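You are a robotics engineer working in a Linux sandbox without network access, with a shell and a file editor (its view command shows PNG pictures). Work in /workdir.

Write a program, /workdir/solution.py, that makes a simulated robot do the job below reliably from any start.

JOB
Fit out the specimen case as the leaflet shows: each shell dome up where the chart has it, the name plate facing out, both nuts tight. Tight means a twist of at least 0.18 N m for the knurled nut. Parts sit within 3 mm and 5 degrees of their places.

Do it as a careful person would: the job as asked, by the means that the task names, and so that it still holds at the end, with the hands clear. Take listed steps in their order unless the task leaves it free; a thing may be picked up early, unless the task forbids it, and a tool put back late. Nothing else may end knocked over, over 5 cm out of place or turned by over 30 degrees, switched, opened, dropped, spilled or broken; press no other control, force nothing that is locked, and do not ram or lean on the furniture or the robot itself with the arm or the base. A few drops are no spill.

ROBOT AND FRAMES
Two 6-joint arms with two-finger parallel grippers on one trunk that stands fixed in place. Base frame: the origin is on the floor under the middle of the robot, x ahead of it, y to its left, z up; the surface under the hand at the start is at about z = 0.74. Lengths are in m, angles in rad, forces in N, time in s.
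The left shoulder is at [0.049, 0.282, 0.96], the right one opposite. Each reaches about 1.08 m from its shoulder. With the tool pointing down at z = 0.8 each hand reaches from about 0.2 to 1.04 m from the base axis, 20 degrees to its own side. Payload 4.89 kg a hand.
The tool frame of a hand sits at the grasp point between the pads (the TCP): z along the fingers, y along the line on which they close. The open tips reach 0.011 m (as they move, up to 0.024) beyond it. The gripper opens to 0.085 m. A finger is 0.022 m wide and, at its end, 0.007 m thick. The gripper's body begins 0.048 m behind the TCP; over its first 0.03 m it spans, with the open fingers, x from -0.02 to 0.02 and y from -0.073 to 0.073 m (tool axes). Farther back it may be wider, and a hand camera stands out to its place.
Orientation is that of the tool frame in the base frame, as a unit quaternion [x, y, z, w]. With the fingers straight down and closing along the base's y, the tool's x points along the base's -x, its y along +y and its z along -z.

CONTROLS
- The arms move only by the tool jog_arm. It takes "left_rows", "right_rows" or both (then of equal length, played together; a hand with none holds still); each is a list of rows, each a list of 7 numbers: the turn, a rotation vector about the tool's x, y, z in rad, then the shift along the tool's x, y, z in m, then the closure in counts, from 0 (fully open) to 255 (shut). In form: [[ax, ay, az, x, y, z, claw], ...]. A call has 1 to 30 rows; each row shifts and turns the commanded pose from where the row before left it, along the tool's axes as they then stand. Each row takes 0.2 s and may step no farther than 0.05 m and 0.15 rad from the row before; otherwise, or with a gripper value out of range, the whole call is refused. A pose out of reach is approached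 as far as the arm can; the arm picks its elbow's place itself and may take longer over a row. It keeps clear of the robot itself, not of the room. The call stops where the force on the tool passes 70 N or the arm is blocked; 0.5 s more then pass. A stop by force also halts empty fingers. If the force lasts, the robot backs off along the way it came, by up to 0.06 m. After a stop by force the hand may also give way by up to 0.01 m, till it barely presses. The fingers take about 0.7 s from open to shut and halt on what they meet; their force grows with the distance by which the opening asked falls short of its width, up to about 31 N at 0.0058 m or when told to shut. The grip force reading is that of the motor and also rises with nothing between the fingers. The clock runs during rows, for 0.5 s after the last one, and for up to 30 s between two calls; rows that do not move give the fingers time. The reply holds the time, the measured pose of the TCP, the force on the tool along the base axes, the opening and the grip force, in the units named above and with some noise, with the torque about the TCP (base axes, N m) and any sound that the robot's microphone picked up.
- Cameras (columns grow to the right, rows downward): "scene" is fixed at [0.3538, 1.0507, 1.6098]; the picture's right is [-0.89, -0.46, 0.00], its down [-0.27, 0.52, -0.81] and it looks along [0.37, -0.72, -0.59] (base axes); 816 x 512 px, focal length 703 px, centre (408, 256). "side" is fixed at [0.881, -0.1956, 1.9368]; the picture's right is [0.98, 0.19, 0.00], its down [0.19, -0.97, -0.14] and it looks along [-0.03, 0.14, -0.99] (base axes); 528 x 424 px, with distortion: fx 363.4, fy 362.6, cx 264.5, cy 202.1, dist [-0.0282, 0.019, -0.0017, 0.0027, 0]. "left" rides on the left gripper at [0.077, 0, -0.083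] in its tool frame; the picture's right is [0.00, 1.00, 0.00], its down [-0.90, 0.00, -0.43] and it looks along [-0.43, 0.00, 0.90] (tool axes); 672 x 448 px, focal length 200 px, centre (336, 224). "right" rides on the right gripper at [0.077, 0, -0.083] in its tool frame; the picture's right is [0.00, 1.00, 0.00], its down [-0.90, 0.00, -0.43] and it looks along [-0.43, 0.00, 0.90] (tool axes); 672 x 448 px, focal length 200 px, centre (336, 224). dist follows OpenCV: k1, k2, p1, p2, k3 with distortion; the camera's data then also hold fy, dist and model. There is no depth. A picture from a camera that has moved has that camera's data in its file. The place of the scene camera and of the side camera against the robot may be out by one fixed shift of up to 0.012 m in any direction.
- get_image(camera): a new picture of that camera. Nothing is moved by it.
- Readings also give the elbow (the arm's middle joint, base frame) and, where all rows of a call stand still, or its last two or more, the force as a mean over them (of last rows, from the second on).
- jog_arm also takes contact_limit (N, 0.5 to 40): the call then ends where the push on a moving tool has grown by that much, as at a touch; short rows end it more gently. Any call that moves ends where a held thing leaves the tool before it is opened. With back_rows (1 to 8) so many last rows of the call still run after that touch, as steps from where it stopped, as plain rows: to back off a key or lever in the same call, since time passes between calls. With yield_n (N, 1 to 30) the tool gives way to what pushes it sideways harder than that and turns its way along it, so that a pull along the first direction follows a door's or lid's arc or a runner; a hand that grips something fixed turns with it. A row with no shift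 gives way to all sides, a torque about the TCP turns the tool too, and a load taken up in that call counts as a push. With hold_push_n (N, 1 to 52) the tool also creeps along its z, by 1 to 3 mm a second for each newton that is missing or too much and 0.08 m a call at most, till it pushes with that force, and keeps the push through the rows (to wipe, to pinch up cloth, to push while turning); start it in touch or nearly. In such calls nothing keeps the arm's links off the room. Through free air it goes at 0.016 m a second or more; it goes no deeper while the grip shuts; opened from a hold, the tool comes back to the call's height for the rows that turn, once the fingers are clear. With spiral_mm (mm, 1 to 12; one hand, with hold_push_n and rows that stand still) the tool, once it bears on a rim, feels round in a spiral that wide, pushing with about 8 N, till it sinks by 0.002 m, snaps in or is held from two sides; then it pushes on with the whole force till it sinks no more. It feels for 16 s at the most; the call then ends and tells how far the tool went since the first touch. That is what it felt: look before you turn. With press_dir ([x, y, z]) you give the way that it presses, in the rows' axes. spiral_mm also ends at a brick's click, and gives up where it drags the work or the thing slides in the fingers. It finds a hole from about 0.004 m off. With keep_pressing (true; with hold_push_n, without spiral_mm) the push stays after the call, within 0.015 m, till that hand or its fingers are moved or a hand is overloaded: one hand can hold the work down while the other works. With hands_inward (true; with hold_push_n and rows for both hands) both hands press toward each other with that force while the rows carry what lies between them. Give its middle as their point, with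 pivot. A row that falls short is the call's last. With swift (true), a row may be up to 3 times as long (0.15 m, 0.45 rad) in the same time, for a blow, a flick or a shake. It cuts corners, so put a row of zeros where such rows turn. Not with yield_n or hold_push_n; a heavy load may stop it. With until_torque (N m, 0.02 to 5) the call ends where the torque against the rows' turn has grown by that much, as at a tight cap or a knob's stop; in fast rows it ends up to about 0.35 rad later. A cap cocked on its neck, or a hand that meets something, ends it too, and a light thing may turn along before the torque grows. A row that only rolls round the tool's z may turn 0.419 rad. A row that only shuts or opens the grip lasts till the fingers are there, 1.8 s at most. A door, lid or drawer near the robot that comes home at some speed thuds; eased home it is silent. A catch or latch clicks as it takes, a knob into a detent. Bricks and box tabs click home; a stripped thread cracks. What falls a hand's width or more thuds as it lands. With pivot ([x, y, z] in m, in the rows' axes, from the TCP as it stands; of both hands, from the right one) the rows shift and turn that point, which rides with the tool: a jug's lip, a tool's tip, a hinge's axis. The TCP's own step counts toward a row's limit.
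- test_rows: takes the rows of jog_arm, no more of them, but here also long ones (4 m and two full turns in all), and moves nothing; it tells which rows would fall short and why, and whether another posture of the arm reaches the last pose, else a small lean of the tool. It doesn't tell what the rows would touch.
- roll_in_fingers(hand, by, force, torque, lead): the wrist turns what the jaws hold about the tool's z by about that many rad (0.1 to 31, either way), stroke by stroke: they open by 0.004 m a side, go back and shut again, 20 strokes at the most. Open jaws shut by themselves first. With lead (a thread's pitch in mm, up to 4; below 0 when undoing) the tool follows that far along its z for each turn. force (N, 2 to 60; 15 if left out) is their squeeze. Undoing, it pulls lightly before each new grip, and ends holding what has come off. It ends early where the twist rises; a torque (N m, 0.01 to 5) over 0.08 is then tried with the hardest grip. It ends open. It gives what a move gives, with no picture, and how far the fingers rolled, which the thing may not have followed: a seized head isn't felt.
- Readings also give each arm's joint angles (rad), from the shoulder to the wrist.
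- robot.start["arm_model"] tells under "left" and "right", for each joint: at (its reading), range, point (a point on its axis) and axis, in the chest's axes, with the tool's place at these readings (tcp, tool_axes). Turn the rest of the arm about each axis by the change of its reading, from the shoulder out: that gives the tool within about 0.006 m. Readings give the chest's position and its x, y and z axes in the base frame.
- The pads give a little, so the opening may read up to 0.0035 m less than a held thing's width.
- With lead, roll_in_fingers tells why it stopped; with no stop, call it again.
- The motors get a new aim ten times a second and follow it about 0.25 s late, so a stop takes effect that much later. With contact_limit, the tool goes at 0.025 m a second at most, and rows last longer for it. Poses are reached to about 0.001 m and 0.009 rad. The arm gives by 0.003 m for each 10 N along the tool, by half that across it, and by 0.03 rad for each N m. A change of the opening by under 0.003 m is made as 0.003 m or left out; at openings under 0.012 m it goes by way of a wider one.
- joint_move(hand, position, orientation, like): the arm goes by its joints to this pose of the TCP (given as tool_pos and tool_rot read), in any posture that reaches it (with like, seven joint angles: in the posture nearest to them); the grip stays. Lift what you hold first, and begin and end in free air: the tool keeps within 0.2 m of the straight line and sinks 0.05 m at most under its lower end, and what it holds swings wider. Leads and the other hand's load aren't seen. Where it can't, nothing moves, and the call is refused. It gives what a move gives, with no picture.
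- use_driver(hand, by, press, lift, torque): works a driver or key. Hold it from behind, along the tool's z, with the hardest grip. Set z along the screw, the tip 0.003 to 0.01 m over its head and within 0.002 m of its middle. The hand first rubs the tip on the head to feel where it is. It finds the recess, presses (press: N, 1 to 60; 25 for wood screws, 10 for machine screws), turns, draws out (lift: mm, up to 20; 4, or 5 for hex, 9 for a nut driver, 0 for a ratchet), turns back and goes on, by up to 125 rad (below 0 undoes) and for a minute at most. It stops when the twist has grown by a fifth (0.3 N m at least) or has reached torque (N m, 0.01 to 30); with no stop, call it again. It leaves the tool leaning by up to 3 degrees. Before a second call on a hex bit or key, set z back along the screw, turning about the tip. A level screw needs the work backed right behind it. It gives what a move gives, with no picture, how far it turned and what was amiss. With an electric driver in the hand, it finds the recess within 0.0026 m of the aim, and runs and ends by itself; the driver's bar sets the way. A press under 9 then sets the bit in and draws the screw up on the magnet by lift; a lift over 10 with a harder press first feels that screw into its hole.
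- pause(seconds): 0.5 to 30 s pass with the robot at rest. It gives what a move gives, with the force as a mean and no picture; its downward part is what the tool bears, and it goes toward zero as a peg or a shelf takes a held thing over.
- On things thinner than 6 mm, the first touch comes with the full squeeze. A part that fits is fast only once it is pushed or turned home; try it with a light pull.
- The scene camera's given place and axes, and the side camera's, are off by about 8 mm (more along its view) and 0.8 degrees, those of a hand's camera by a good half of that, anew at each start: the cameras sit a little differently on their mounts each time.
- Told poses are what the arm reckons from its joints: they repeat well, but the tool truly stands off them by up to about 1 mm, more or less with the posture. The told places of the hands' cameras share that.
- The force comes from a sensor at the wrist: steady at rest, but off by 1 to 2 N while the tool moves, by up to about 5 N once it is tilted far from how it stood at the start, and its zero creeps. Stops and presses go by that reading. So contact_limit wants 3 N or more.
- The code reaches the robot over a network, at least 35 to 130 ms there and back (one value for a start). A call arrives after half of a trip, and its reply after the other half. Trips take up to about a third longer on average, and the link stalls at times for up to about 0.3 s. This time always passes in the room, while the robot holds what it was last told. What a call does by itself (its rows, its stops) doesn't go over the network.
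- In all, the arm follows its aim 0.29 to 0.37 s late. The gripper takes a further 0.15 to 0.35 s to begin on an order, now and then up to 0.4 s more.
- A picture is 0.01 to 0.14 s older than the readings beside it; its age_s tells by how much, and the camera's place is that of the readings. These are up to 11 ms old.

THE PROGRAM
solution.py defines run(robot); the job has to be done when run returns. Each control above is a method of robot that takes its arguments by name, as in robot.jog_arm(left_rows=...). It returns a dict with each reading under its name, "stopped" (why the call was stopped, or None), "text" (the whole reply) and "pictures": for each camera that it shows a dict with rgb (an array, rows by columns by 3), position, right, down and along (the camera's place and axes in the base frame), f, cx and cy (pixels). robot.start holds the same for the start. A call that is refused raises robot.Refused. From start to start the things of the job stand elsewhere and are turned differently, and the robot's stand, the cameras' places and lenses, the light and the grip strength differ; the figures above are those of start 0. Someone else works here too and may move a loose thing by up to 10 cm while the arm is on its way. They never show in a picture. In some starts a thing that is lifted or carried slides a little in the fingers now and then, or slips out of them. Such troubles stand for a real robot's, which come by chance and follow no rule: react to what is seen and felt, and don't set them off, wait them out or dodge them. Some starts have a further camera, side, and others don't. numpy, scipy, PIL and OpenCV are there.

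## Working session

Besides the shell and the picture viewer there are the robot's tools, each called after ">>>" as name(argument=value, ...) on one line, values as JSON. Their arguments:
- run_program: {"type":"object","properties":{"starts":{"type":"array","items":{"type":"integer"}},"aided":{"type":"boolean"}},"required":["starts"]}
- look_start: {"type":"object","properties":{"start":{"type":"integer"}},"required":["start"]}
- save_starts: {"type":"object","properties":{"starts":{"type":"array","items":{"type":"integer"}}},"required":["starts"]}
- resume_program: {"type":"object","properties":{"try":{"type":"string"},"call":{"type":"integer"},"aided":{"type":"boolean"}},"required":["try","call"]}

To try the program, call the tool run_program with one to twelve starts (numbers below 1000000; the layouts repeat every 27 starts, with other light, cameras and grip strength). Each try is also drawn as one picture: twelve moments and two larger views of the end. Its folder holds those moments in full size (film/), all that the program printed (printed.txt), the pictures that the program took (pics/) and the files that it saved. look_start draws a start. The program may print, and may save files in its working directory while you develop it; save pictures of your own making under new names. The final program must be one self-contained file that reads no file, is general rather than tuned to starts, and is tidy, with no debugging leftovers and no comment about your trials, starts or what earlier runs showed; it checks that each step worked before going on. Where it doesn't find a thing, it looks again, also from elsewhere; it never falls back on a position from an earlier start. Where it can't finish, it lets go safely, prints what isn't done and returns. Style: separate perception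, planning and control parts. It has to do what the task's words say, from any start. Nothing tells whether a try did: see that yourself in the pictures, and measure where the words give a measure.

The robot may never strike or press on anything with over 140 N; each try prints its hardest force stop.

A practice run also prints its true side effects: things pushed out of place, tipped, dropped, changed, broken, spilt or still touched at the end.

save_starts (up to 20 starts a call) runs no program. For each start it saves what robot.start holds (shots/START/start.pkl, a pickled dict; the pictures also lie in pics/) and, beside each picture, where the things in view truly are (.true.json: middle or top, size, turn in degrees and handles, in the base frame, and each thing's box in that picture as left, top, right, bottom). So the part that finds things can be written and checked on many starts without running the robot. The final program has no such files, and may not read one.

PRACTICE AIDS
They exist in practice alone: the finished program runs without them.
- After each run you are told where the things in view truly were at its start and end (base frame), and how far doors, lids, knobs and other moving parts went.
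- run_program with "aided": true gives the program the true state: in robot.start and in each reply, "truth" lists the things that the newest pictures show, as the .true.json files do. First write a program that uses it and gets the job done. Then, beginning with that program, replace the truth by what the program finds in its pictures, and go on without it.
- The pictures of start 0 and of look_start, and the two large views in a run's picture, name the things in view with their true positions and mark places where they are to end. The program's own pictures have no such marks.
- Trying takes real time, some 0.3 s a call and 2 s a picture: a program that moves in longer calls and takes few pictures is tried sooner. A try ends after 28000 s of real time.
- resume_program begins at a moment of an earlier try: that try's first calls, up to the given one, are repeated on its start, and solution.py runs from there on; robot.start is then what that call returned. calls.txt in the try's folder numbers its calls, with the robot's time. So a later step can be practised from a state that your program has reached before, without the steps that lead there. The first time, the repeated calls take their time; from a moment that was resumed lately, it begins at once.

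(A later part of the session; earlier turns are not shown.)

```bash
cd /workdir/dev; wc src/*; cat lg.sh; ls /workdir | head -80
```

```text
   81   238  1944 src/a_base.py
  173  1185  7571 src/b_things.py
  402  2395 19381 src/c_see.py
  120   738  5749 src/d_shells.py
   86   614  4517 src/d_tumbled.py
  318  2073 14202 src/e_plan.py
  146   689  6447 src/f_ctl.py
  699  3634 34958 src/g_job.py
   91   332  4736 src/z_debug.py
 2116 11898 99505 total
#!/bin/bash
# lg.sh run from to
f=$(ls -d /workdir/runs/$1*|head -1)/log.txt
awk -v a=$2 -v b=$3 '{ if ($1 ~ /^[0-9]+$/) n=$1; if (n>=a && n<=b) print }' $f | sed -e 's/| \(left\|right\) joints allow[^]]*\]//' -e 's/jog_arm //' -e 's/; the commanded pose now.*got//' -e 's/ None//' -e 's/ {}//' | cut -c1-${4:-230}
dev
pics
runs
shots
solution.py
start0
v
```

```bash
cd /workdir/dev; cat src/g_job.py
```

```text
# ======================================================================================
# The job
# ======================================================================================

NEAR_TABLE = np.array([0.02, 0.02, 0.001, 0.003, 0.003, 0.1])
LID_IN_FINGERS = np.array([0.003, 0.003, 0.003, 0.03, 0.02, 0.03])
STRIP_IN_FINGERS = np.array([0, 0.001, 0, 0, 0, 0.01])
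LOOKOUTS = {"left": ((0.88, 0.2, 0.92), (0.86, 0.45, 0.95), (0.74, 0.36, 0.92), (0.9, -0.02, 0.98)),
            "right": ((0.74, -0.1, 0.93), (0.88, -0.28, 0.95), (0.74, -0.3, 0.93), (0.9, 0.08, 0.98))}
LID_SLIDES = steps_within((0, 6 * MM, 6 * MM, 6 * DEG, 0, 9 * DEG), (1, 7, 7, 9, 1, 37))


class Job:
    def __init__(self, robot):
        self.left, self.right = Hand(robot, "left"), Hand(robot, "right")
        self.case = self.case_start = self.work = self.lid = self.rack = None
        self.strips, self.in_rack, self.seated = [], [], []
        self.pieces, self.on_studs, self.searched = {}, {}, set()

    # ---- Shared steps

    def park(self, hand):
        pose = tool_pose(0.56, 0.5 * SIDES[hand.side], 0.98)
        if distance(hand.aim, pose) > 0.01:
            hand.opening = OPEN
            hand.travel(pose)

    def take_turn(self, hand):
        """Gets the other hand out of the way."""
        self.park(self.left if hand is self.right else self.right)
        return hand

    def look_from(self, hand, pose):
        hand.opening = OPEN
        hand.travel(pulled_in(hand.side, pose))
        return hand.look()

    def refit(self, body, view, others=()):
        """Finds the case or the lid again, near where it was or farther off."""
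        start, body.freedom = body.pose, NEAR_TABLE
        pattern, name = (CASE_PATTERN, "case") if body is self.case else (LID_PATTERN, "lid")
        for radius in (0, 0.33):
            if radius:
                yaws = yaw_of(start) + np.arange(-20, 20.1, 1.5) * DEG
                body.pose, _ = slide_pattern(pattern, [view], Grid.around(start, radius, 2 * MM), yaws,
                                             ground=start[2, 3])
            fit([body, *others], [view], (6, 4, 2.5, 1.5, 1.5))
            note("refit", name, radius, ps(body.pose), body.support, body.seen, "moved", distance(start, body.pose) / MM)
            if body.seen > 40 and body.support > (0.45 if distance(start, body.pose) < 3 * MM else 0.72):
                body.pose = at_height(levelled(body.pose), start[2, 3])
                return
        body.pose = start
        raise Trouble(f"the {name} is not where it was")

    def find_again(self, body):
        """Finds a strip or the lid that has left its place or the fingers. Returns its uppermost face."""
        stations = ((0, 0, 0.2), (0, 0.09, 0.175), (0, -0.09, 0.175), (-0.07, 0, 0.175))
        views = [self.look_from(self.right, look_pose("right", shifted(body.pose, (dx, dy, 0)), height))
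                 for dx, dy, height in stations]
        face, merit, pose = find_fallen(body, views, self.in_rack + self.seated)
        note("fallen", FACES[body.shape].index(face), merit, ps(pose), "tilt", turn_vector(levelled(pose)[:3, :3].T @ pose[:3, :3]) / DEG, "from", ps(body.pose))
        if merit < 0.3:
            raise Trouble("a part that is not in its place wasn't found")
        if body is not self.lid and face is FACES[body.shape][0]:
            pose = levelled(pose)
        body.pose = pose @ inverse(face.frame)
        return face

    def obstacles(self, but=None):
        return ([Body(CASE_BULK, self.case.pose), Body(LID_BULK, self.lid.pose), Body(RACK_BULK, self.rack)]
                + [body for piece, body in self.pieces.items() if piece is not but])

    def in_case(self, pose):
        return clearance(pose[None, :3, 3], self.obstacles()[:1])[0] == 0

    def on_ground(self, pose):
        """The level pose on what lies below this one."""
        under = [clearance(pose[None, :3, 3], [body])[0] == 0 for body in self.obstacles()[:3]]
        heights = np.array([TABLE + CASE_FLOOR, self.lid.pose[2, 3] + GLASS_TOP, TABLE + RACK_TOP])
        return at_height(levelled(pose), heights[under].max(initial=TABLE))

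    # ---- Getting to know the table

    def find_case(self):
        for x, y in ((0.82, -0.08), (0.74, -0.2), (0.8, 0.06), (0.8, -0.35)):
            view = self.look_from(self.right, tool_pose(x, y, 0.98))
            pose, score = find_pattern(CASE_PATTERN, [view], -90 * DEG)
            note("search", ps(pose), score)
            if score > 0.5:
                return pose, view
        raise Trouble("the case wasn't found")

    def calibrated(self, views, rough):
        case = calibrate(views, rough)
        note("camera", ms(views[0].camera), case.support, ps(case.pose))
        if case.support < 0.75:
            raise Trouble("a camera could not be calibrated")
        return case

    def survey(self):
        self.take_turn(self.right)
        rough, first = self.find_case()
        x, y = rough[:2, 3]
        stations = ((-0.11, -0.32, 0.97, 0), (-0.12, -0.05, 0.89, 0), (-0.13, -0.06, 0.92, -80), (-0.13, 0.02, 0.92, 80))
        views = [first] + [self.look_from(self.right, tool_pose(x + dx, y + dy, z, yaw * DEG))
                           for dx, dy, z, yaw in stations]
        self.case = self.calibrated(views, rough)
        if not holder_shows(views, self.case.pose):
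            self.case.pose = self.case.pose @ flat(0, 0, np.pi)

        self.lid = Body(LID, find_pattern(LID_PATTERN, views[:1], -90 * DEG, [self.case])[0], ON_TABLE)
        self.refit(self.lid, views[0])
        self.case_start, self.work = self.case.pose, self.lid.pose
        self.rack, score = find_pattern(RACK_PATTERN, views[:3], 0, [self.case])
        note("case", ps(self.case.pose), "rack", ps(self.rack), score)
        if score < 0.5:
            raise Trouble("the rack wasn't found")
        self.strips = ([Body(LONG_DIVIDER, self.rack @ RACK_LONG, ON_TABLE / 5)]
                       + [Body(SHORT_DIVIDER, self.rack @ pose, ON_TABLE / 5) for pose in RACK_SHORTS]
                       + [Body(PLATE, self.rack @ RACK_PLATE, ON_TABLE / 5)])
        self.in_rack = list(self.strips)
        fit(self.in_rack, views[:2], (2.5, 2, 1.5))

        self.take_turn(self.left)
        stations = ((-0.12, 0.12, 0.9, 0), (-0.14, 0.12, 0.92, -80), (-0.14, 0.14, 0.92, 70), (-0.11, 0.26, 0.96, 0))
        self.calibrated([self.look_from(self.left, tool_pose(x + dx, y + dy, z, yaw * DEG))
                         for dx, dy, z, yaw in stations], self.case.pose)

    # ---- The lid and the case change places, so that the hands can work upright on the case

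    def grip_knob(self, target):
        """Grips the lid such that the hand can bring it to the target."""
        hand = self.take_turn(self.right)
        height = self.lid.pose[2, 3] - TABLE
        if min(abs(height), abs(height - CASE_TOP)) > 2 * MM:
            self.find_again(self.lid)
        else:
            self.refit(self.lid, self.look_from(hand, look_pose("right", self.lid.pose, 0.19 + height)))
        grip = first_in_reach("right", knob_grips(), [self.lid.pose, target], 0.05)
        if grip is None:
            raise Trouble("the lid is out of reach")
        hand.opening = 0.04
        hand.travel(raised(self.lid.pose @ grip, 0.025), CLEAR_Z + 0.02)
        if hand.touch(self.lid.pose @ grip) > 4 * MM:
            raise Trouble("the fingers met the lid from above")
        hand.grasp(self.lid, 19 * MM, 26 * MM)
        return hand

    def see_case_from_left(self):
        self.refit(self.case, self.look_from(self.left, look_pose("left", shifted(self.case.pose, (0, 0.1, 0)), 0.2)))

    def drag_case(self, target):
        hand, start = self.left, squared(self.case.pose)
        grip = first_in_reach("left", wall_grips(), [start, target], 0.03)
        if grip is None:
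            raise Trouble("the case is out of reach")
        hand.opening = 0.03
        hand.travel(raised(start @ grip, 0.03))
        if hand.touch(start @ grip) < 3 * MM:
            hand.grasp(self.case, 7 * MM, 15 * MM)
            hand.move(target @ grip, step=0.01, contact_limit=12)
            hand.set_opening(0.03)
            self.case.pose = at_height(levelled(self.case.pose), TABLE)
        hand.rise(0.04)

    def bring_case_near(self):
        hand = self.grip_knob(squared(self.case_start))
        aside = hand.tool_at(shifted(self.work, (0.02, -0.22, 0.066)))
        hand.carry(aside)
        for attempt in range(4):
            self.see_case_from_left()
            if distance(self.case.pose, self.work) < 0.015:
                break
            if attempt == 3:
                raise Trouble("the case could not be drawn near")
            self.drag_case(self.work)
        self.park(self.left)
        parking = lid_parking(self.case_start, self.case.pose)
        note("work", ps(self.work), "case", ps(self.case.pose), "parking", ps(parking))
        hand.carry(raised(hand.tool_at(parking), 0.008))
        hand.touch(raised(hand.tool_at(parking), -0.004), 3)
        hand.set_opening(0.04)
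        hand.rise(0.03)
        self.lid.pose = parking

    def recalibrate(self, hand):
        """Sharpens the calibration with pictures from close by."""
        self.take_turn(hand)
        side = SIDES[hand.side]
        stations = ((0.08 * side, 0.2, 0), (0.04 * side, 0.16, -85 * side), (-0.06 * side, 0.17, 0), (0, 0.16, 85 * side))
        views = [self.look_from(hand, look_pose(hand.side, shifted(self.case.pose, (0, dy, 0)), height, yaw * DEG))
                 for dy, height, yaw in stations]
        self.refit(self.case, views[0])
        case = Body(CASE, self.case.pose, ON_TABLE)
        fit([case], views, (3, 2, 1.5, 1.5), remount=True)
        note("camera", ms(hand.camera), case.support, ps(case.pose))
        self.case.pose = (case if case.support > 0.75 else self.calibrated(views, self.case.pose)).pose

    # ---- Dividers and name plate

    def grip_strip(self, hand, strip, grip):
        """Takes a standing strip by its faces."""
        tool = first_in_reach(hand.side, swayed(grip), [strip.pose], 0.03)
        if tool is None:
            raise Trouble("a part is out of reach")
        hand.opening = 0.018
        hand.travel(raised(strip.pose @ tool, 0.022))
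        if hand.touch(strip.pose @ tool, step=0.004) > 2 * MM:
            raise Trouble("the fingers met a part from above")
        hand.grasp(strip, 2.5 * MM, 6.5 * MM)
        hand.load_is_at(hand.pose @ inverse(grip))

    def take_by_edges(self, strip, face):
        hand, width = self.right, strip.shape.boxes[0, 1, 2]
        hand.opening = width + 0.012
        for grip in edge_grips(strip, face):
            if grip is not None:
                tool = strip.pose @ face.frame @ grip
                hand.travel(tool @ flat(0, 0, 0, -0.025))
                short = hand.touch(tool @ flat(0, 0, 0, 0.001), 3)
                note("edges", short / MM)
                if short < 3.5 * MM:
                    hand.rise(0.0004)
                    hand.grasp(strip, width - 4 * MM, width + 3 * MM)
                    return
        raise Trouble("the fingers found no room beside a fallen part")

    def take_lying(self, strip, face, seat):
        """The right hand lifts a lying strip by its edges and tilts it; the left takes it over by its faces."""
        right, left = self.right, self.left
        if strip.shape is not PLATE:
            front = FACES[strip.shape][1]
            strip.pose, face = strip.pose @ face.frame @ inverse(front.frame), front
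        grips = [face_grip(strip, OFF_CENTRE, yaw_of(face.frame), lean * DEG) for lean in (0, 6, -6, 12, -12)]
        grip = first_in_reach("left", grips, [self.case.pose @ seat], 0.05)
        if grip is None:
            raise Trouble("the place for a fallen part is out of reach")
        self.take_by_edges(strip, face)
        right.carry(right.tool_at(HAND_OVER @ inverse(face.frame)))
        left.opening = 0.018
        left.travel(strip.pose @ grip @ flat(0, 0, 0, -0.04))
        left.touch(strip.pose @ grip, step=0.004)
        left.grasp(strip, 2.5 * MM, 6.5 * MM)
        right.set_opening(right.gap + 0.01)
        right.go(right.aim @ flat(0, 0, 0, -0.04))
        left.load_is_at(left.pose @ inverse(grip))
        return self.take_turn(left)

    def take_strip(self, strip, seat, along=0.0):
        """Returns the hand that holds the strip by its faces."""
        hand, grip = self.take_turn(self.right), face_grip(strip, along)
        if strip in self.in_rack:
            view = self.look_from(hand, look_pose("right", strip.pose @ flat(-0.03, 0), 0.175, yaw_of(strip.pose)))
            fit(self.in_rack, [view], (3, 2, 1.5, 1.5))
            note("rack fit", ps(strip.pose), strip.support)
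        undisturbed = strip in self.in_rack and strip.support > 0.55
        self.in_rack = [other for other in self.in_rack if other is not strip]
        if not undisturbed:
            face = self.find_again(strip)
            if face is not FACES[strip.shape][0]:
                return self.take_lying(strip, face, seat)
        self.grip_strip(hand, strip, grip)
        hand.rise(0.015, 0.008)
        return hand

    def line_up(self, hand, seat, tolerance, landmark=None):
        """Corrects the hand until a picture shows its load in line with the seat, a pose in the case."""
        for _ in range(4):
            hand.check_hold()
            part, view = hand.load, hand.look()
            part.pose = view.tool @ hand.in_hand
            if part is self.lid:
                hunt(part, view, LID_SLIDES, KNOB_MIDDLE)
            self.refit(self.case, view, [part, *self.seated])
            if landmark:
                part.pose = part.pose @ flat(end_shift(view, part, landmark, 12 * MM) or 0, 0)
            hand.in_hand, place = inverse(view.tool) @ part.pose, self.case.pose @ seat
            off = inverse(place) @ part.pose
            note("part", ps(off), part.support, part.seen, "grip", ps(inverse(hand.in_hand)), "tilt", turn_vector(off[:3, :3])[:2] / DEG)
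            if abs(off[:2, 3]).max() < tolerance and abs(yaw_of(off)) < tolerance / 0.12:
                return
            hand.go(at_height(place, 0) @ inverse(at_height(levelled(part.pose), 0)) @ view.tool)

    def rest_on_walls(self, hand, force):
        """Presses the strip that the hand holds on the walls below, which sets it level in the fingers."""
        if not hand.touch(raised(hand.aim, -0.022), force):
            raise Trouble("a part didn't come to rest on the walls")
        hand.load_is_at(at_height(levelled(hand.pose @ hand.in_hand), TABLE + CASE_TOP))

    def seat_divider(self, hand, seat, landmark):
        """Rubs a divider into its slots."""
        rim, beside = CASE_TOP - CASE_FLOOR, seat @ flat(0, 9 * MM)
        hand.carry(raised(hand.tool_at(self.case.pose @ beside), rim + 0.012))
        divider = hand.load
        divider.freedom = STRIP_IN_FINGERS
        self.line_up(hand, beside, 1.5 * MM, landmark)
        self.rest_on_walls(hand, 6)
< truncated lines 298-391 >
    def place_of(self, piece):
        if piece not in self.pieces:
            self.search(piece)
        if piece not in self.pieces:
            raise Trouble(f"the {piece.name} wasn't found")
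        return self.on_ground(self.pieces[piece].pose)

    def sight(self, hand, piece):
        """Finds a piece exactly, from straight above."""
        for _ in range(4):
            rough = self.place_of(piece)
            lean = least_lean(hand.side, rough)
            view = self.look_from(hand, look_pose(hand.side, rough, 0.165 + 0.03 * (lean > 0), 0, lean))
            blank = []
            if piece not in NUTS:
                blank = [self.case, *self.seated]
                if self.in_case(rough):
                    self.refit(self.case, view, self.seated)
            for radius in (0.02, 0.11):
                pose, score = locate_piece(view, piece, rough, radius, blank)
                note("sight", piece.name, radius, ps(pose), score, "in case", ps(inverse(self.case.pose) @ pose), self.true(piece, pose))
                if score > (0.42 if self.in_case(pose) else 0.5):
                    break
            else:
                break
            self.pieces[piece].pose = self.on_ground(pose)
            if distance(pose, rough) < 0.012:
                return
        del self.pieces[piece]
        raise Trouble(f"the {piece.name} is not where it was")

    def feel_down(self, hand, pinch, height):
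        """Lowers the open fingers round a piece. Returns how high over the ground they met something."""
        hand.opening = pinch.opening
        tool = raised(pinch.tool, tip_reach(pinch.opening) - tip_reach(pinch.width))
        hand.travel(raised(tool, height))
        short = hand.touch(raised(tool, -0.004), 3) - 0.004
        note("down", "width", pinch.width / MM, "opening", pinch.opening / MM, "room", pinch.room / MM, "high", short / MM, "yaw", tool_yaw(tool) / DEG)
        return short

    def pick_up(self, hand, piece, pinch):
        hand.rise(max(tip_reach(pinch.width) - tip_reach(pinch.opening), 0) + 0.0004)
        self.pieces[piece].pose = pinch.settled
        hand.grasp(self.pieces[piece], 0.6 * piece.width * MM, OPEN)
        note("gap", hand.gap / MM)

    def take_piece(self, hand, piece):
        pinch = table_pinch(hand.side, piece, self.pieces[piece].pose, self.obstacles(piece))
        if self.feel_down(hand, pinch, 0.03) > 0.005:
            self.pieces = {known: body for known, body in self.pieces.items() if self.in_case(body.pose)}
            raise Trouble(f"the fingers met something beside the {piece.name}")
        self.pick_up(hand, piece, pinch)

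    def take_from_cell(self, hand, shell):
        """Takes a shell, or, where a finger finds no room beside it, pushes it toward the middle of its cell."""
        pose = self.pieces[shell].pose
        cell = self.case.pose @ nearest_cell(inverse(self.case.pose) @ pose)
        pinch = cell_pinch(shell, pose, cell)
        if self.feel_down(hand, pinch, 0.036) < 0.0025:
            self.pick_up(hand, shell, pinch)
            return
        hand.rise(0.0004)
        hand.set_opening(np.clip(pinch.opening - 2 * distance(pose, pinch.settled), 0.013, pinch.opening - 0.004))
        hand.set_opening(pinch.opening)
        hand.rise(0.035)

    def put_down(self, hand, pose, height=0.0):
        """Lowers the load until it bears, or to that height, and lets go."""
        short = hand.touch(raised(pose, height or -0.004), 3)
        note("put", short / MM, hand.gap / MM)
        hand.check_hold()
        hand.set_opening(hand.gap + 0.0045)
        hand.rise(0.035, 0.01)

    def set_aside(self, hand, piece, other):
        """Puts the piece that a hand holds where the other hand, which may be the same, can take it upright."""
        start = hand.load.pose
        spot = free_spot({hand.side, other.side}, start, self.obstacles(piece))
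        pose = shifted(hand.pose, spot[:3, 3] - start[:3, 3])
        hand.carry(raised(pose, 0.012))
        self.put_down(hand, pose)

    def rake(self, hand, piece, start, end):
        """Draws a far piece over the table toward the robot."""
        hand.opening = RAKE_GAP
        hand.travel(raised(start, 0.03))
        short = hand.touch(raised(start, -0.004), 3)
        note("rake", short / MM, ps(start), ps(end))
        if short > 0.008:
            raise Trouble(f"the fingers met something behind the {piece.name}")
        hand.rise(0.0012)
        way = end[:3, 3] - start[:3, 3]
        short = hand.touch(shifted(hand.aim, way), 6, 0.005)
        self.pieces[piece].pose = shifted(self.pieces[piece].pose, way * (1 - (short + 0.006) / np.linalg.norm(way)))
        hand.go(shifted(hand.aim, -0.012 * way / np.linalg.norm(way)), step=0.005)

    def hands_for(self, start, place):
        """The hand that takes a piece where it lies, and the hand that puts it in its place."""
        hands = (self.left, self.right)
        costs = {(taker, putter): least_lean(taker.side, start) + 9 * least_lean(putter.side, place)
                 + 0.01 * (taker is not putter) + 0.001 * (taker.aim[2, 3] > 0.97) for taker in hands for putter in hands}
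        return min(costs, key=costs.get)

    def fetch(self, piece, place):
        """Sees to it that a piece lies in the case, or where a hand that reaches the place can take it upright."""
        for _ in range(5):
            hand, putter = self.hands_for(self.place_of(piece), place)
            self.sight(self.take_turn(hand), piece)
            pose = self.pieces[piece].pose
            far = least_lean(hand.side, pose) > 0
            if self.in_case(pose) or hand is putter and not far:
                return hand, putter
            lane = far and rake_way(hand.side, piece, pose, self.obstacles(piece))
            if lane:
                self.rake(hand, piece, *lane)
            else:
                self.take_piece(hand, piece)
                self.set_aside(hand, piece, putter)
        raise Trouble(f"the {piece.name} could not be brought within reach")

    def put_in_cell(self, hand, shell):
        seat = cell_seat(shell.name)
        diagonals = yaw_of(self.case.pose) + np.array([DIAGONAL, -DIAGONAL])
        yaw = (tool_yaw(hand.tool_at(self.case.pose @ seat)) + shell.skew * DEG if shell.oblong
               else min(diagonals, key=lambda diagonal: abs(wrap(diagonal, np.pi) - tool_yaw(hand.aim))))
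        before = self.case.pose
        over = raised(tool_for(before @ seat, hand.in_hand, yaw), CARRY_Z - TABLE - CASE_FLOOR)
        hand.carry(over, lane_to(over, hand.aim, before))
        self.refit(self.case, hand.look(), self.seated)
        goal = tool_for(self.case.pose @ seat, hand.in_hand, yaw + yaw_of(inverse(before) @ self.case.pose))
        hand.carry(raised(goal, 0.034))
        self.put_down(hand, goal, release_height(shell))

    def place_shell(self, shell, allowance):
        seat = cell_seat(shell.name)
        for _ in range(8):
            hand, putter = self.fetch(shell, self.case.pose @ seat)
            if misplacement(shell, self.pieces[shell].pose, self.case.pose @ seat) < allowance:
                return
            if self.in_case(self.pieces[shell].pose):
                self.take_from_cell(hand, shell)
            else:
                self.take_piece(hand, shell)
            if not hand.load:
                continue
            if hand is putter and not (shell.oblong and hand.gap > (shell.width + 1.5) * MM):
                self.put_in_cell(hand, shell)
            else:
                self.set_aside(hand, shell, putter)
        raise Trouble(f"the {shell.name} didn't come to its place")

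    # ---- Lid and nuts

    def fit_lid(self):
        seat = inverse(self.case.pose) @ squared(self.case.pose @ SEAT_LID)
        hand = self.grip_knob(self.case.pose @ seat)
        hand.go(pulled_in("right", raised(hand.aim, 0.02)), step=0.01)
        self.lid.freedom = LID_IN_FINGERS
        for radius in (2.2 * MM, 3 * MM, 3 * MM):
            hand.carry(raised(hand.tool_at(self.case.pose @ seat), STUD_TOP - CASE_TOP + 0.006))
            self.line_up(hand, seat, 0.7 * MM)
            hand.touch(raised(hand.aim, TABLE + STUD_TOP - 0.0015 - self.lid.pose[2, 3]), 3, 0.001)
            hand.go(*spiral(hand.aim, radius, 3 * MM))
            hand.touch(raised(hand.aim, -0.02), 8)
            hand.check_hold()
            note("lid", ps(inverse(self.case.pose @ seat) @ self.lid.pose))
            if self.lid.pose[2, 3] < TABLE + CASE_TOP + 2.5 * MM:
                hand.set_opening(0.04)
                hand.rise(0.03)
                self.lid.pose = self.case.pose @ seat
                return
        raise Trouble("the lid didn't go down over the studs")

    def follow_lid(self, view):
        """Finds the shut case by its lid."""
        before = self.lid.pose
        self.refit(self.lid, view)
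        self.case.pose = self.lid.pose @ inverse(before) @ self.case.pose

    def nut_seat(self, nut):
        return sorted(SEAT_NUTS, key=lambda seat: -(self.case.pose @ seat)[1, 3])[NUTS.index(nut)]

    def start_nut(self, nut):
        """Sets a nut on its stud, and keeps hold of it."""
        seat = self.nut_seat(nut)
        hand, _ = self.fetch(nut, self.case.pose @ seat)
        self.take_piece(hand, nut)
        above = at_height(seat, STUD_TOP + 0.006)
        hand.carry(tool_for(self.case.pose @ above, hand.in_hand, 0))
        self.follow_lid(hand.look())
        hand.go(tool_for(self.case.pose @ above, hand.in_hand, 0))
        hand.touch(raised(hand.aim, -0.015), 3, 0.001)
        for radius in (2 * MM, 3.5 * MM, 3.5 * MM, None):
            hand.check_hold()
            note("nut", ps(inverse(self.case.pose @ seat) @ hand.load.pose))
            sunk = TABLE + STUD_TOP - hand.load.pose[2, 3]
            if sunk > 3.5 * MM:
                return hand
            if not radius or sunk < -1.3 * MM:
                break
            hand.go(*spiral(hand.aim, radius, 1.5 * MM))
            hand.touch(raised(hand.aim, -0.009), 3, 0.001)
        self.set_aside(hand, nut, hand)
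        raise Trouble("a nut didn't go onto its stud")

    def regrip_nut(self, nut):
        seat = self.nut_seat(nut)
        hand = self.take_turn(self.hands_for(self.case.pose @ seat, self.case.pose @ seat)[1])
        self.follow_lid(self.look_from(hand, look_pose(hand.side, self.case.pose @ seat, 0.2)))
        self.pieces[nut].pose = raised(self.case.pose @ seat, self.on_studs[nut])
        grip = flat(*self.pieces[nut].pose[:2, 3], 0, self.pieces[nut].pose[2, 3]) @ grip_at(0, 0, 2 * MM, 0, 0, 0.026)
        hand.opening = 0.038
        hand.travel(raised(grip, 0.025))
        hand.touch(grip)
        hand.grasp(self.pieces[nut], 20 * MM, 30 * MM)
        return hand

    def fit_nut(self, nut):
        hand = self.regrip_nut(nut) if nut in self.on_studs else self.start_nut(nut)
        self.on_studs[nut], torque = 0.0, nut_torque(hand.squeeze)
        tight = any(hand.screw(31, 1.0, torque) for _ in range(4))
        hand.unwind()
        if torque < MOST_TORQUE:
            hand.set_opening(0)
            hand.move(hand.aim @ flat(0, 0, 0.3), step=0.005, until_torque=MOST_TORQUE)
            hand.set_opening(0.036)
        probe = self.case.pose @ self.nut_seat(nut) @ grip_at(0, 0, NUT_HEIGHT, -yaw_of(self.case.pose), 0, 0.015)
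        hand.rise(0.025)
        hand.set_opening(0.015)
        proud = self.on_studs[nut] = hand.touch(raised(probe, -0.006), 3) - 6 * MM
        hand.rise(0.03)
        note("proud", proud / MM, tight)
        if proud < -4 * MM:
            del self.on_studs[nut], self.pieces[nut]
            raise Trouble("a nut is not on its stud")
        if proud > 2.5 * MM or not tight:
            raise Trouble("a nut is not tight on the lid")

    def return_case(self):
        target = squared(self.case_start @ SEAT_LID)
        hand = self.grip_knob(target)
        before = self.lid.pose
        hand.move(hand.tool_at(target), step=0.005, contact_limit=15)
        hand.set_opening(0.04)
        hand.rise(0.03)
        self.lid.pose = at_height(levelled(self.lid.pose), target[2, 3])
        self.case.pose = self.lid.pose @ inverse(before) @ self.case.pose

    # ---- The whole job

    def let_go(self):
        """Sets down what a hand still holds, and draws both hands back."""
        for hand in (self.left, self.right):
            if hand.opening == 0:
                hand.set_opening(0)
            if hand.pinching:
                hand.touch(raised(hand.aim, -0.08), 3)
                hand.set_opening(hand.gap + 0.006)
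            hand.move(pulled_in(hand.side, at_height(hand.aim, max(CLEAR_Z, hand.aim[2, 3]))))

    def attempt(self, name, step, *arguments):
        try:
            step(*arguments)
        except (Trouble, ValueError) as trouble:
            print(f"{name}: {trouble}")
            note(traceback.format_exc() if isinstance(trouble, ValueError) else None)
            self.let_go()
            return False
        note(self.checkpoint(name))
        return True

    def finish(self, steps):
        """Tries each step, and comes back to those that failed. Returns the names of those that stay undone."""
        for _ in range(3):
            steps = [step for step in steps if not (self.attempt(*step) or self.attempt(*step))]
        return [step[0] for step in steps]

    def stages(self):
        """The stages of the job in their order, each as a function that lists its steps."""
        def shells(what, allowance):
            return [(f"{what} {shell.name}", self.place_shell, shell, allowance) for shell in filling_order(self.case.pose)]

        return {
            "finding the things": lambda: [("survey", self.survey)],
            "bringing the case within reach": lambda: [("case", self.bring_case_near)],
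            "calibrating": lambda: [(f"{hand.side} camera", self.recalibrate, hand) for hand in (self.left, self.right)],
            "the long divider": lambda: [("long divider", self.fit_long)],
            "the short dividers": lambda: [(f"short divider {k + 1}", self.fit_short, k) for k in range(4)],
            "the shells": lambda: shells("placing the", 0.82),
            "the name plate": lambda: [("name plate", self.fit_plate)],
            "checking the shells": lambda: shells("checking the", 1.0),
            "the lid": lambda: [("lid", self.fit_lid)],
            "the nuts": lambda: [(nut.name, self.fit_nut, nut) for nut in NUTS],
            "putting the case back": lambda: [("finished case", self.return_case)]}


def run(robot):
    job = Job(robot)
    stages = job.stages()
    for number, (stage, steps) in enumerate(stages.items()):
        undone = job.finish(steps())
        if undone:
            print(f"Not done: {', '.join(undone)}. Not begun: {', '.join(list(stages)[number + 1:]) or 'nothing'}.")
            break
    else:
        print("The case is fitted out.")
    job.finish([(f"parking the {hand.side} hand", job.park, hand) for hand in (job.left, job.right)])
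```

```bash
cd /workdir/dev; sed -n 296,393p src/g_job.py; cat src/f_ctl.py
```

```text
        self.line_up(hand, beside, 1.5 * MM, landmark)
        self.rest_on_walls(hand, 6)
        above = raised(hand.tool_at(self.case.pose @ seat), rim + 0.004)
        hand.go(raised(hand.aim, 0.004), above, step=0.005)
        self.line_up(hand, seat, 0.7 * MM, landmark)
        hand.rise(-0.0055, 0.003)
        for _ in range(3):
            hand.go(*spiral(hand.aim, 2.2 * MM, 3 * MM))
            hand.touch(at_height(hand.aim, above[2, 3] - rim - 0.008), 8, 0.004)
            hand.check_hold()
            note("left", (divider.pose[2, 3] - TABLE - CASE_FLOOR) / MM, "grip", ps(inverse(self.case.pose @ seat) @ hand.pose))
            if divider.pose[2, 3] < TABLE + CASE_FLOOR + 4 * MM:
                hand.set_opening(0.016)
                hand.rise(0.04)
                self.seated.append(Body(divider.shape, self.case.pose @ seat))
                return
        raise Trouble("a divider didn't go down into its slots")

    def fit_long(self):
        seat = inverse(self.case.pose) @ squared(self.case.pose @ SEAT_LONG, 90 * DEG)
        self.seat_divider(self.take_strip(self.strips[0], seat), seat, -94 * MM)

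    def fit_short(self, number):
        seat = sorted(SEAT_SHORTS, key=lambda seat: -(self.case.pose @ seat)[1, 3])[number]
        seat = inverse(self.case.pose) @ squared(self.case.pose @ seat, 0)
        self.seat_divider(self.take_strip(self.strips[1 + number], seat, OFF_CENTRE), seat, -72.5 * MM)

    def insert_plate(self, hand):
        """One corner goes down the wall into the holder and on to its end; the other follows, and the plate drops."""
        on_wall = flat(0, -76 * MM, 0, CASE_TOP + 0.012)
        hand.carry(hand.tool_at(self.case.pose @ on_wall))
        self.refit(self.case, hand.look(), self.seated)
        hand.go(hand.tool_at(self.case.pose @ on_wall))
        self.rest_on_walls(hand, 8)

        def corner_at(x, y, z, lean=6 * DEG):
            return hand.tool_at(self.case.pose @ plate_by_corner(x * MM, y * MM, z * MM, lean))

        hand.go(raised(hand.aim, 0.003), corner_at(24.5, -85, 41), corner_at(24.5, -85, 28), step=0.005)
        hand.go(corner_at(24.5, -80.2, 28), step=0.002)
        short = hand.touch(corner_at(24.5, -80.2, 21.5), 6, 0.0015)
        note("corner in", short / MM)
        if short > 1.5 * MM:
            hand.go(corner_at(24.5, -85, 28), corner_at(24.5, -85, 45), step=0.005)
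            return False
        short = hand.touch(corner_at(36, -80.2, 21.5), 3, 0.001)
        end = 36.7 - short / MM
        note("end", end)
        hand.go(corner_at(end, -80.5, 21.5, 0), step=0.001)
        hand.touch(corner_at(end, -80.8, 14, 0), 4, 0.001)
        hand.check_hold()
        note("plate", ps(inverse(self.case.pose @ SEAT_PLATE) @ hand.load.pose))
        hand.rise(0.001)
        hand.set_opening(0.015)
        return True

    def fit_plate(self):
        plate = self.strips[5]
        hand = self.take_strip(plate, SEAT_PLATE)
        for _ in range(4):
            if not self.insert_plate(hand):
                continue
            probe = self.case.pose @ SEAT_PLATE @ grip_at(0, 9 * MM, PLATE_HEIGHT, 0, 0, 0.015)
            hand.go(raised(hand.aim, 0.018), raised(probe, 0.022))
            proud = hand.touch(raised(probe, -0.004), 5) - 4 * MM
            hand.rise(0.03)
            note("proud", proud / MM)
            if proud < -3 * MM:
                raise Trouble("the name plate is not in its holder")
            if proud < 2.5 * MM:
                return
            plate.pose = raised(self.case.pose @ SEAT_PLATE, proud)
            self.grip_strip(hand, plate, grip_at(0, 0, max(31 * MM - proud, 21 * MM), 0, 0, 4 * MM))
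        raise Trouble("the name plate didn't go into its holder")

    # ---- Shells and nuts

    def loose(self, pieces):
        return [piece for piece in pieces if piece not in self.pieces or not self.in_case(self.pieces[piece].pose)]

    def overview(self, hand, wide):
        """Pictures of the table on a hand's side; a wide overview takes in the middle too."""
        y, side = (self.case.pose if hand is self.left else self.rack)[1, 3], hand.side
        stations = LOOKOUTS[side] if wide else LOOKOUTS[side][:3]
        return [self.look_from(self.take_turn(hand), tool_pose(x, y + dy, z)) for x, dy, z in stations]

    def search(self, piece):
        """Maps the loose shells or nuts: the first time from their side of the table, then from all sides."""
        own, other = (self.right, self.left) if piece in NUTS else (self.left, self.right)
        wide, blank = own in self.searched, self.obstacles()[:3]
        views = (self.overview(other, wide) if wide else []) + self.overview(own, wide)
        self.searched.add(own)
        found = (dict(zip(self.loose(NUTS), find_nuts(views, blank))) if piece in NUTS
                 else find_shells(views, self.loose(SHELLS.values()), blank))
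        note("found", wide, *(f"{piece.name} {ps(pose)}" for piece, pose in found.items()))
        self.pieces.update({piece: Body(piece.bulk, pose) for piece, pose in found.items()})

    def place_of(self, piece):
# ======================================================================================
# Control
# ======================================================================================


class Trouble(Exception):
    """A step didn't work."""


class Hand:
    """One arm with its gripper and camera.

    Jogs are relative, so the commanded pose is tracked in `aim`. The body that the fingers hold is the `load`;
    its pose follows the hand until it is let go or lost.
    """

    DEAD_BAND = np.array([0.0007] * 3 + [0.006] * 3)

    def __init__(self, robot, side):
        self.robot, self.side, self.camera = robot, side, Camera()
        self.load = self.in_hand = None
        self._read(robot.start)
        self.aim, self.opening = self.pose, self.gap

    def _read(self, reply):
        rotation = Rotation.from_quat(reply[f"{self.side}_tool_rot"]).as_matrix()
        self.pose = rigid(rotation, reply[f"{self.side}_tool_pos"])
        self.gap, self.squeeze = reply[f"{self.side}_finger_gap"], reply[f"{self.side}_finger_force"]
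        self.joints = reply[f"{self.side}_joint angles"]
        if self.load:
            self.load.pose = self.pose @ self.in_hand
            if not self.pinching or "left the tool" in (reply["stopped"] or ""):
                self.load = None

    def _call(self, control, **arguments):
        """Returns why the call was stopped, or None."""
        try:
            reply = control(**arguments)
        except self.robot.Refused as refusal:
            raise Trouble(f"the robot refused: {refusal}") from refusal
        self._read(reply)
        return reply["stopped"]

    def offset_from(self, pose):
        """The measured pose less the given one: three shifts and three turns, in the base's axes."""
        return np.r_[self.pose[:3, 3] - pose[:3, 3], turn_vector(self.pose[:3, :3] @ pose[:3, :3].T)]

    def _jog(self, way, **options):
        """Plays a way that begins at the aim. Returns why it was stopped, or None."""
        claw = int(np.clip(round((0.0853 - self.opening) / 0.000333), 0, 255))
        steps = [inverse(start) @ end for start, end in zip(way, way[1:])]
        rows = [[*map(float, turn_vector(step[:3, :3])), *map(float, step[:3, 3]), claw] for step in steps]
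        stopped = self._call(self.robot.jog_arm, **{f"{self.side}_rows": rows}, **options)
        aim = way[-1]
        if stopped:
            passed = way_through(way, 0.0005)
            aim = min(passed, key=lambda pose: np.linalg.norm(self.offset_from(pose) * (1, 1, 1, 0.1, 0.1, 0.1)))
        offset = self.offset_from(aim)
        offset -= np.clip(offset, -self.DEAD_BAND, self.DEAD_BAND)
        self.aim = rigid(turn(offset[3:]) @ aim[:3, :3], aim[:3, 3] + offset[:3])
        return stopped

    def move(self, *poses, step=0.04, **options):
        """Goes through the poses in straight lines. Returns why it was stopped, or None."""
        way = way_through([self.aim, *poses], step)[1:]
        for first in range(0, len(way), 28):
            stopped = self._jog([self.aim] + way[first:first + 28], **options)
            if stopped:
                return stopped
        return None

    def go(self, *poses, step=0.04):
        """A move through free air, which nothing should stop."""
        stopped = self.move(*poses, step=step)
        if stopped:
            raise Trouble(f"the {self.side} hand was {stopped}")

    def rise(self, height, step=0.04):
        self.go(raised(self.aim, height), step=step)

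    def travel(self, pose, z=CLEAR_Z, step=0.04):
        self.go(*over_the_top(self.side, self.aim, pose, z), step=step)

    def tool_at(self, place):
        """The pose of the tool that brings its load to that place."""
        return place @ inverse(self.in_hand)

    def carry(self, pose, via=()):
        """Travels with the underside of the load above all that stands on the table, and feels its way down."""
        self.check_hold()
        z = CARRY_Z + pose[2, 3] - (pose @ self.in_hand)[2, 3]
        *rise, over, end = over_the_top(self.side, self.aim, pose, z)
        self.go(*rise, *(pulled_in(self.side, at_height(corner, z)) for corner in via), over, step=0.02)
        self.check_hold()
        if np.linalg.norm((end - self.aim)[:3, 3]) > 2 * MM and self.touch(end, 8, 0.005):
            self.rise(0.003)
        self.check_hold()

    def touch(self, pose, limit=4.0, step=0.0025):
        """Feels its way toward the pose. Returns how far short of it the hand ended."""
        stopped = self.move(pose, step=step, contact_limit=limit)
        return float(np.linalg.norm(self.offset_from(pose)[:3])) if stopped else 0.0

    def set_opening(self, opening):
        self.opening = opening
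        if self._jog([self.aim, self.aim]):
            self._jog([self.aim, self.aim])

    @property
    def pinching(self):
        return self.opening == 0 and self.gap > 1.5 * MM

    def grasp(self, body, least, most):
        """Shuts the fingers on a body, whose width between them has to lie within these bounds."""
        self.set_opening(0)
        if not least < self.gap < most:
            self.set_opening(min(self.gap + 0.008, OPEN))
            raise Trouble(f"the {self.side} hand missed its grip")
        self.load, self.in_hand = body, inverse(self.pose) @ body.pose

    def check_hold(self):
        if not self.load:
            raise Trouble(f"the {self.side} hand lost what it held")

    def load_is_at(self, pose):
        """Corrects the grip by what was seen or felt."""
        self.check_hold()
        self.load.pose, self.in_hand = pose, inverse(self.pose) @ pose

    def screw(self, angle, lead, torque):
        """Turns what the jaws hold, stroke by stroke, and ends open. Returns whether the twist stopped it."""
        self.load = None
        stopped = self._call(self.robot.roll_in_fingers, hand=self.side, by=angle, lead=lead, torque=torque)
        self.aim, self.opening = self.pose, self.gap
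        return any(word in (stopped or "") for word in ("torque", "too hard"))

    def unwind(self):
        """Rolls the upright tool back to yaw 0, the way round that the wrist allows."""
        shares = np.linspace(0, 1, 15) * (self.joints[0] - self.joints[-1])
        self._jog([self.aim @ flat(0, 0, share) for share in shares])

    def look(self):
        picture = self.robot.get_image(camera=self.side)["pictures"][self.side]
        return View(picture, self.camera, self.pose[:3, 3], self.gap)
```

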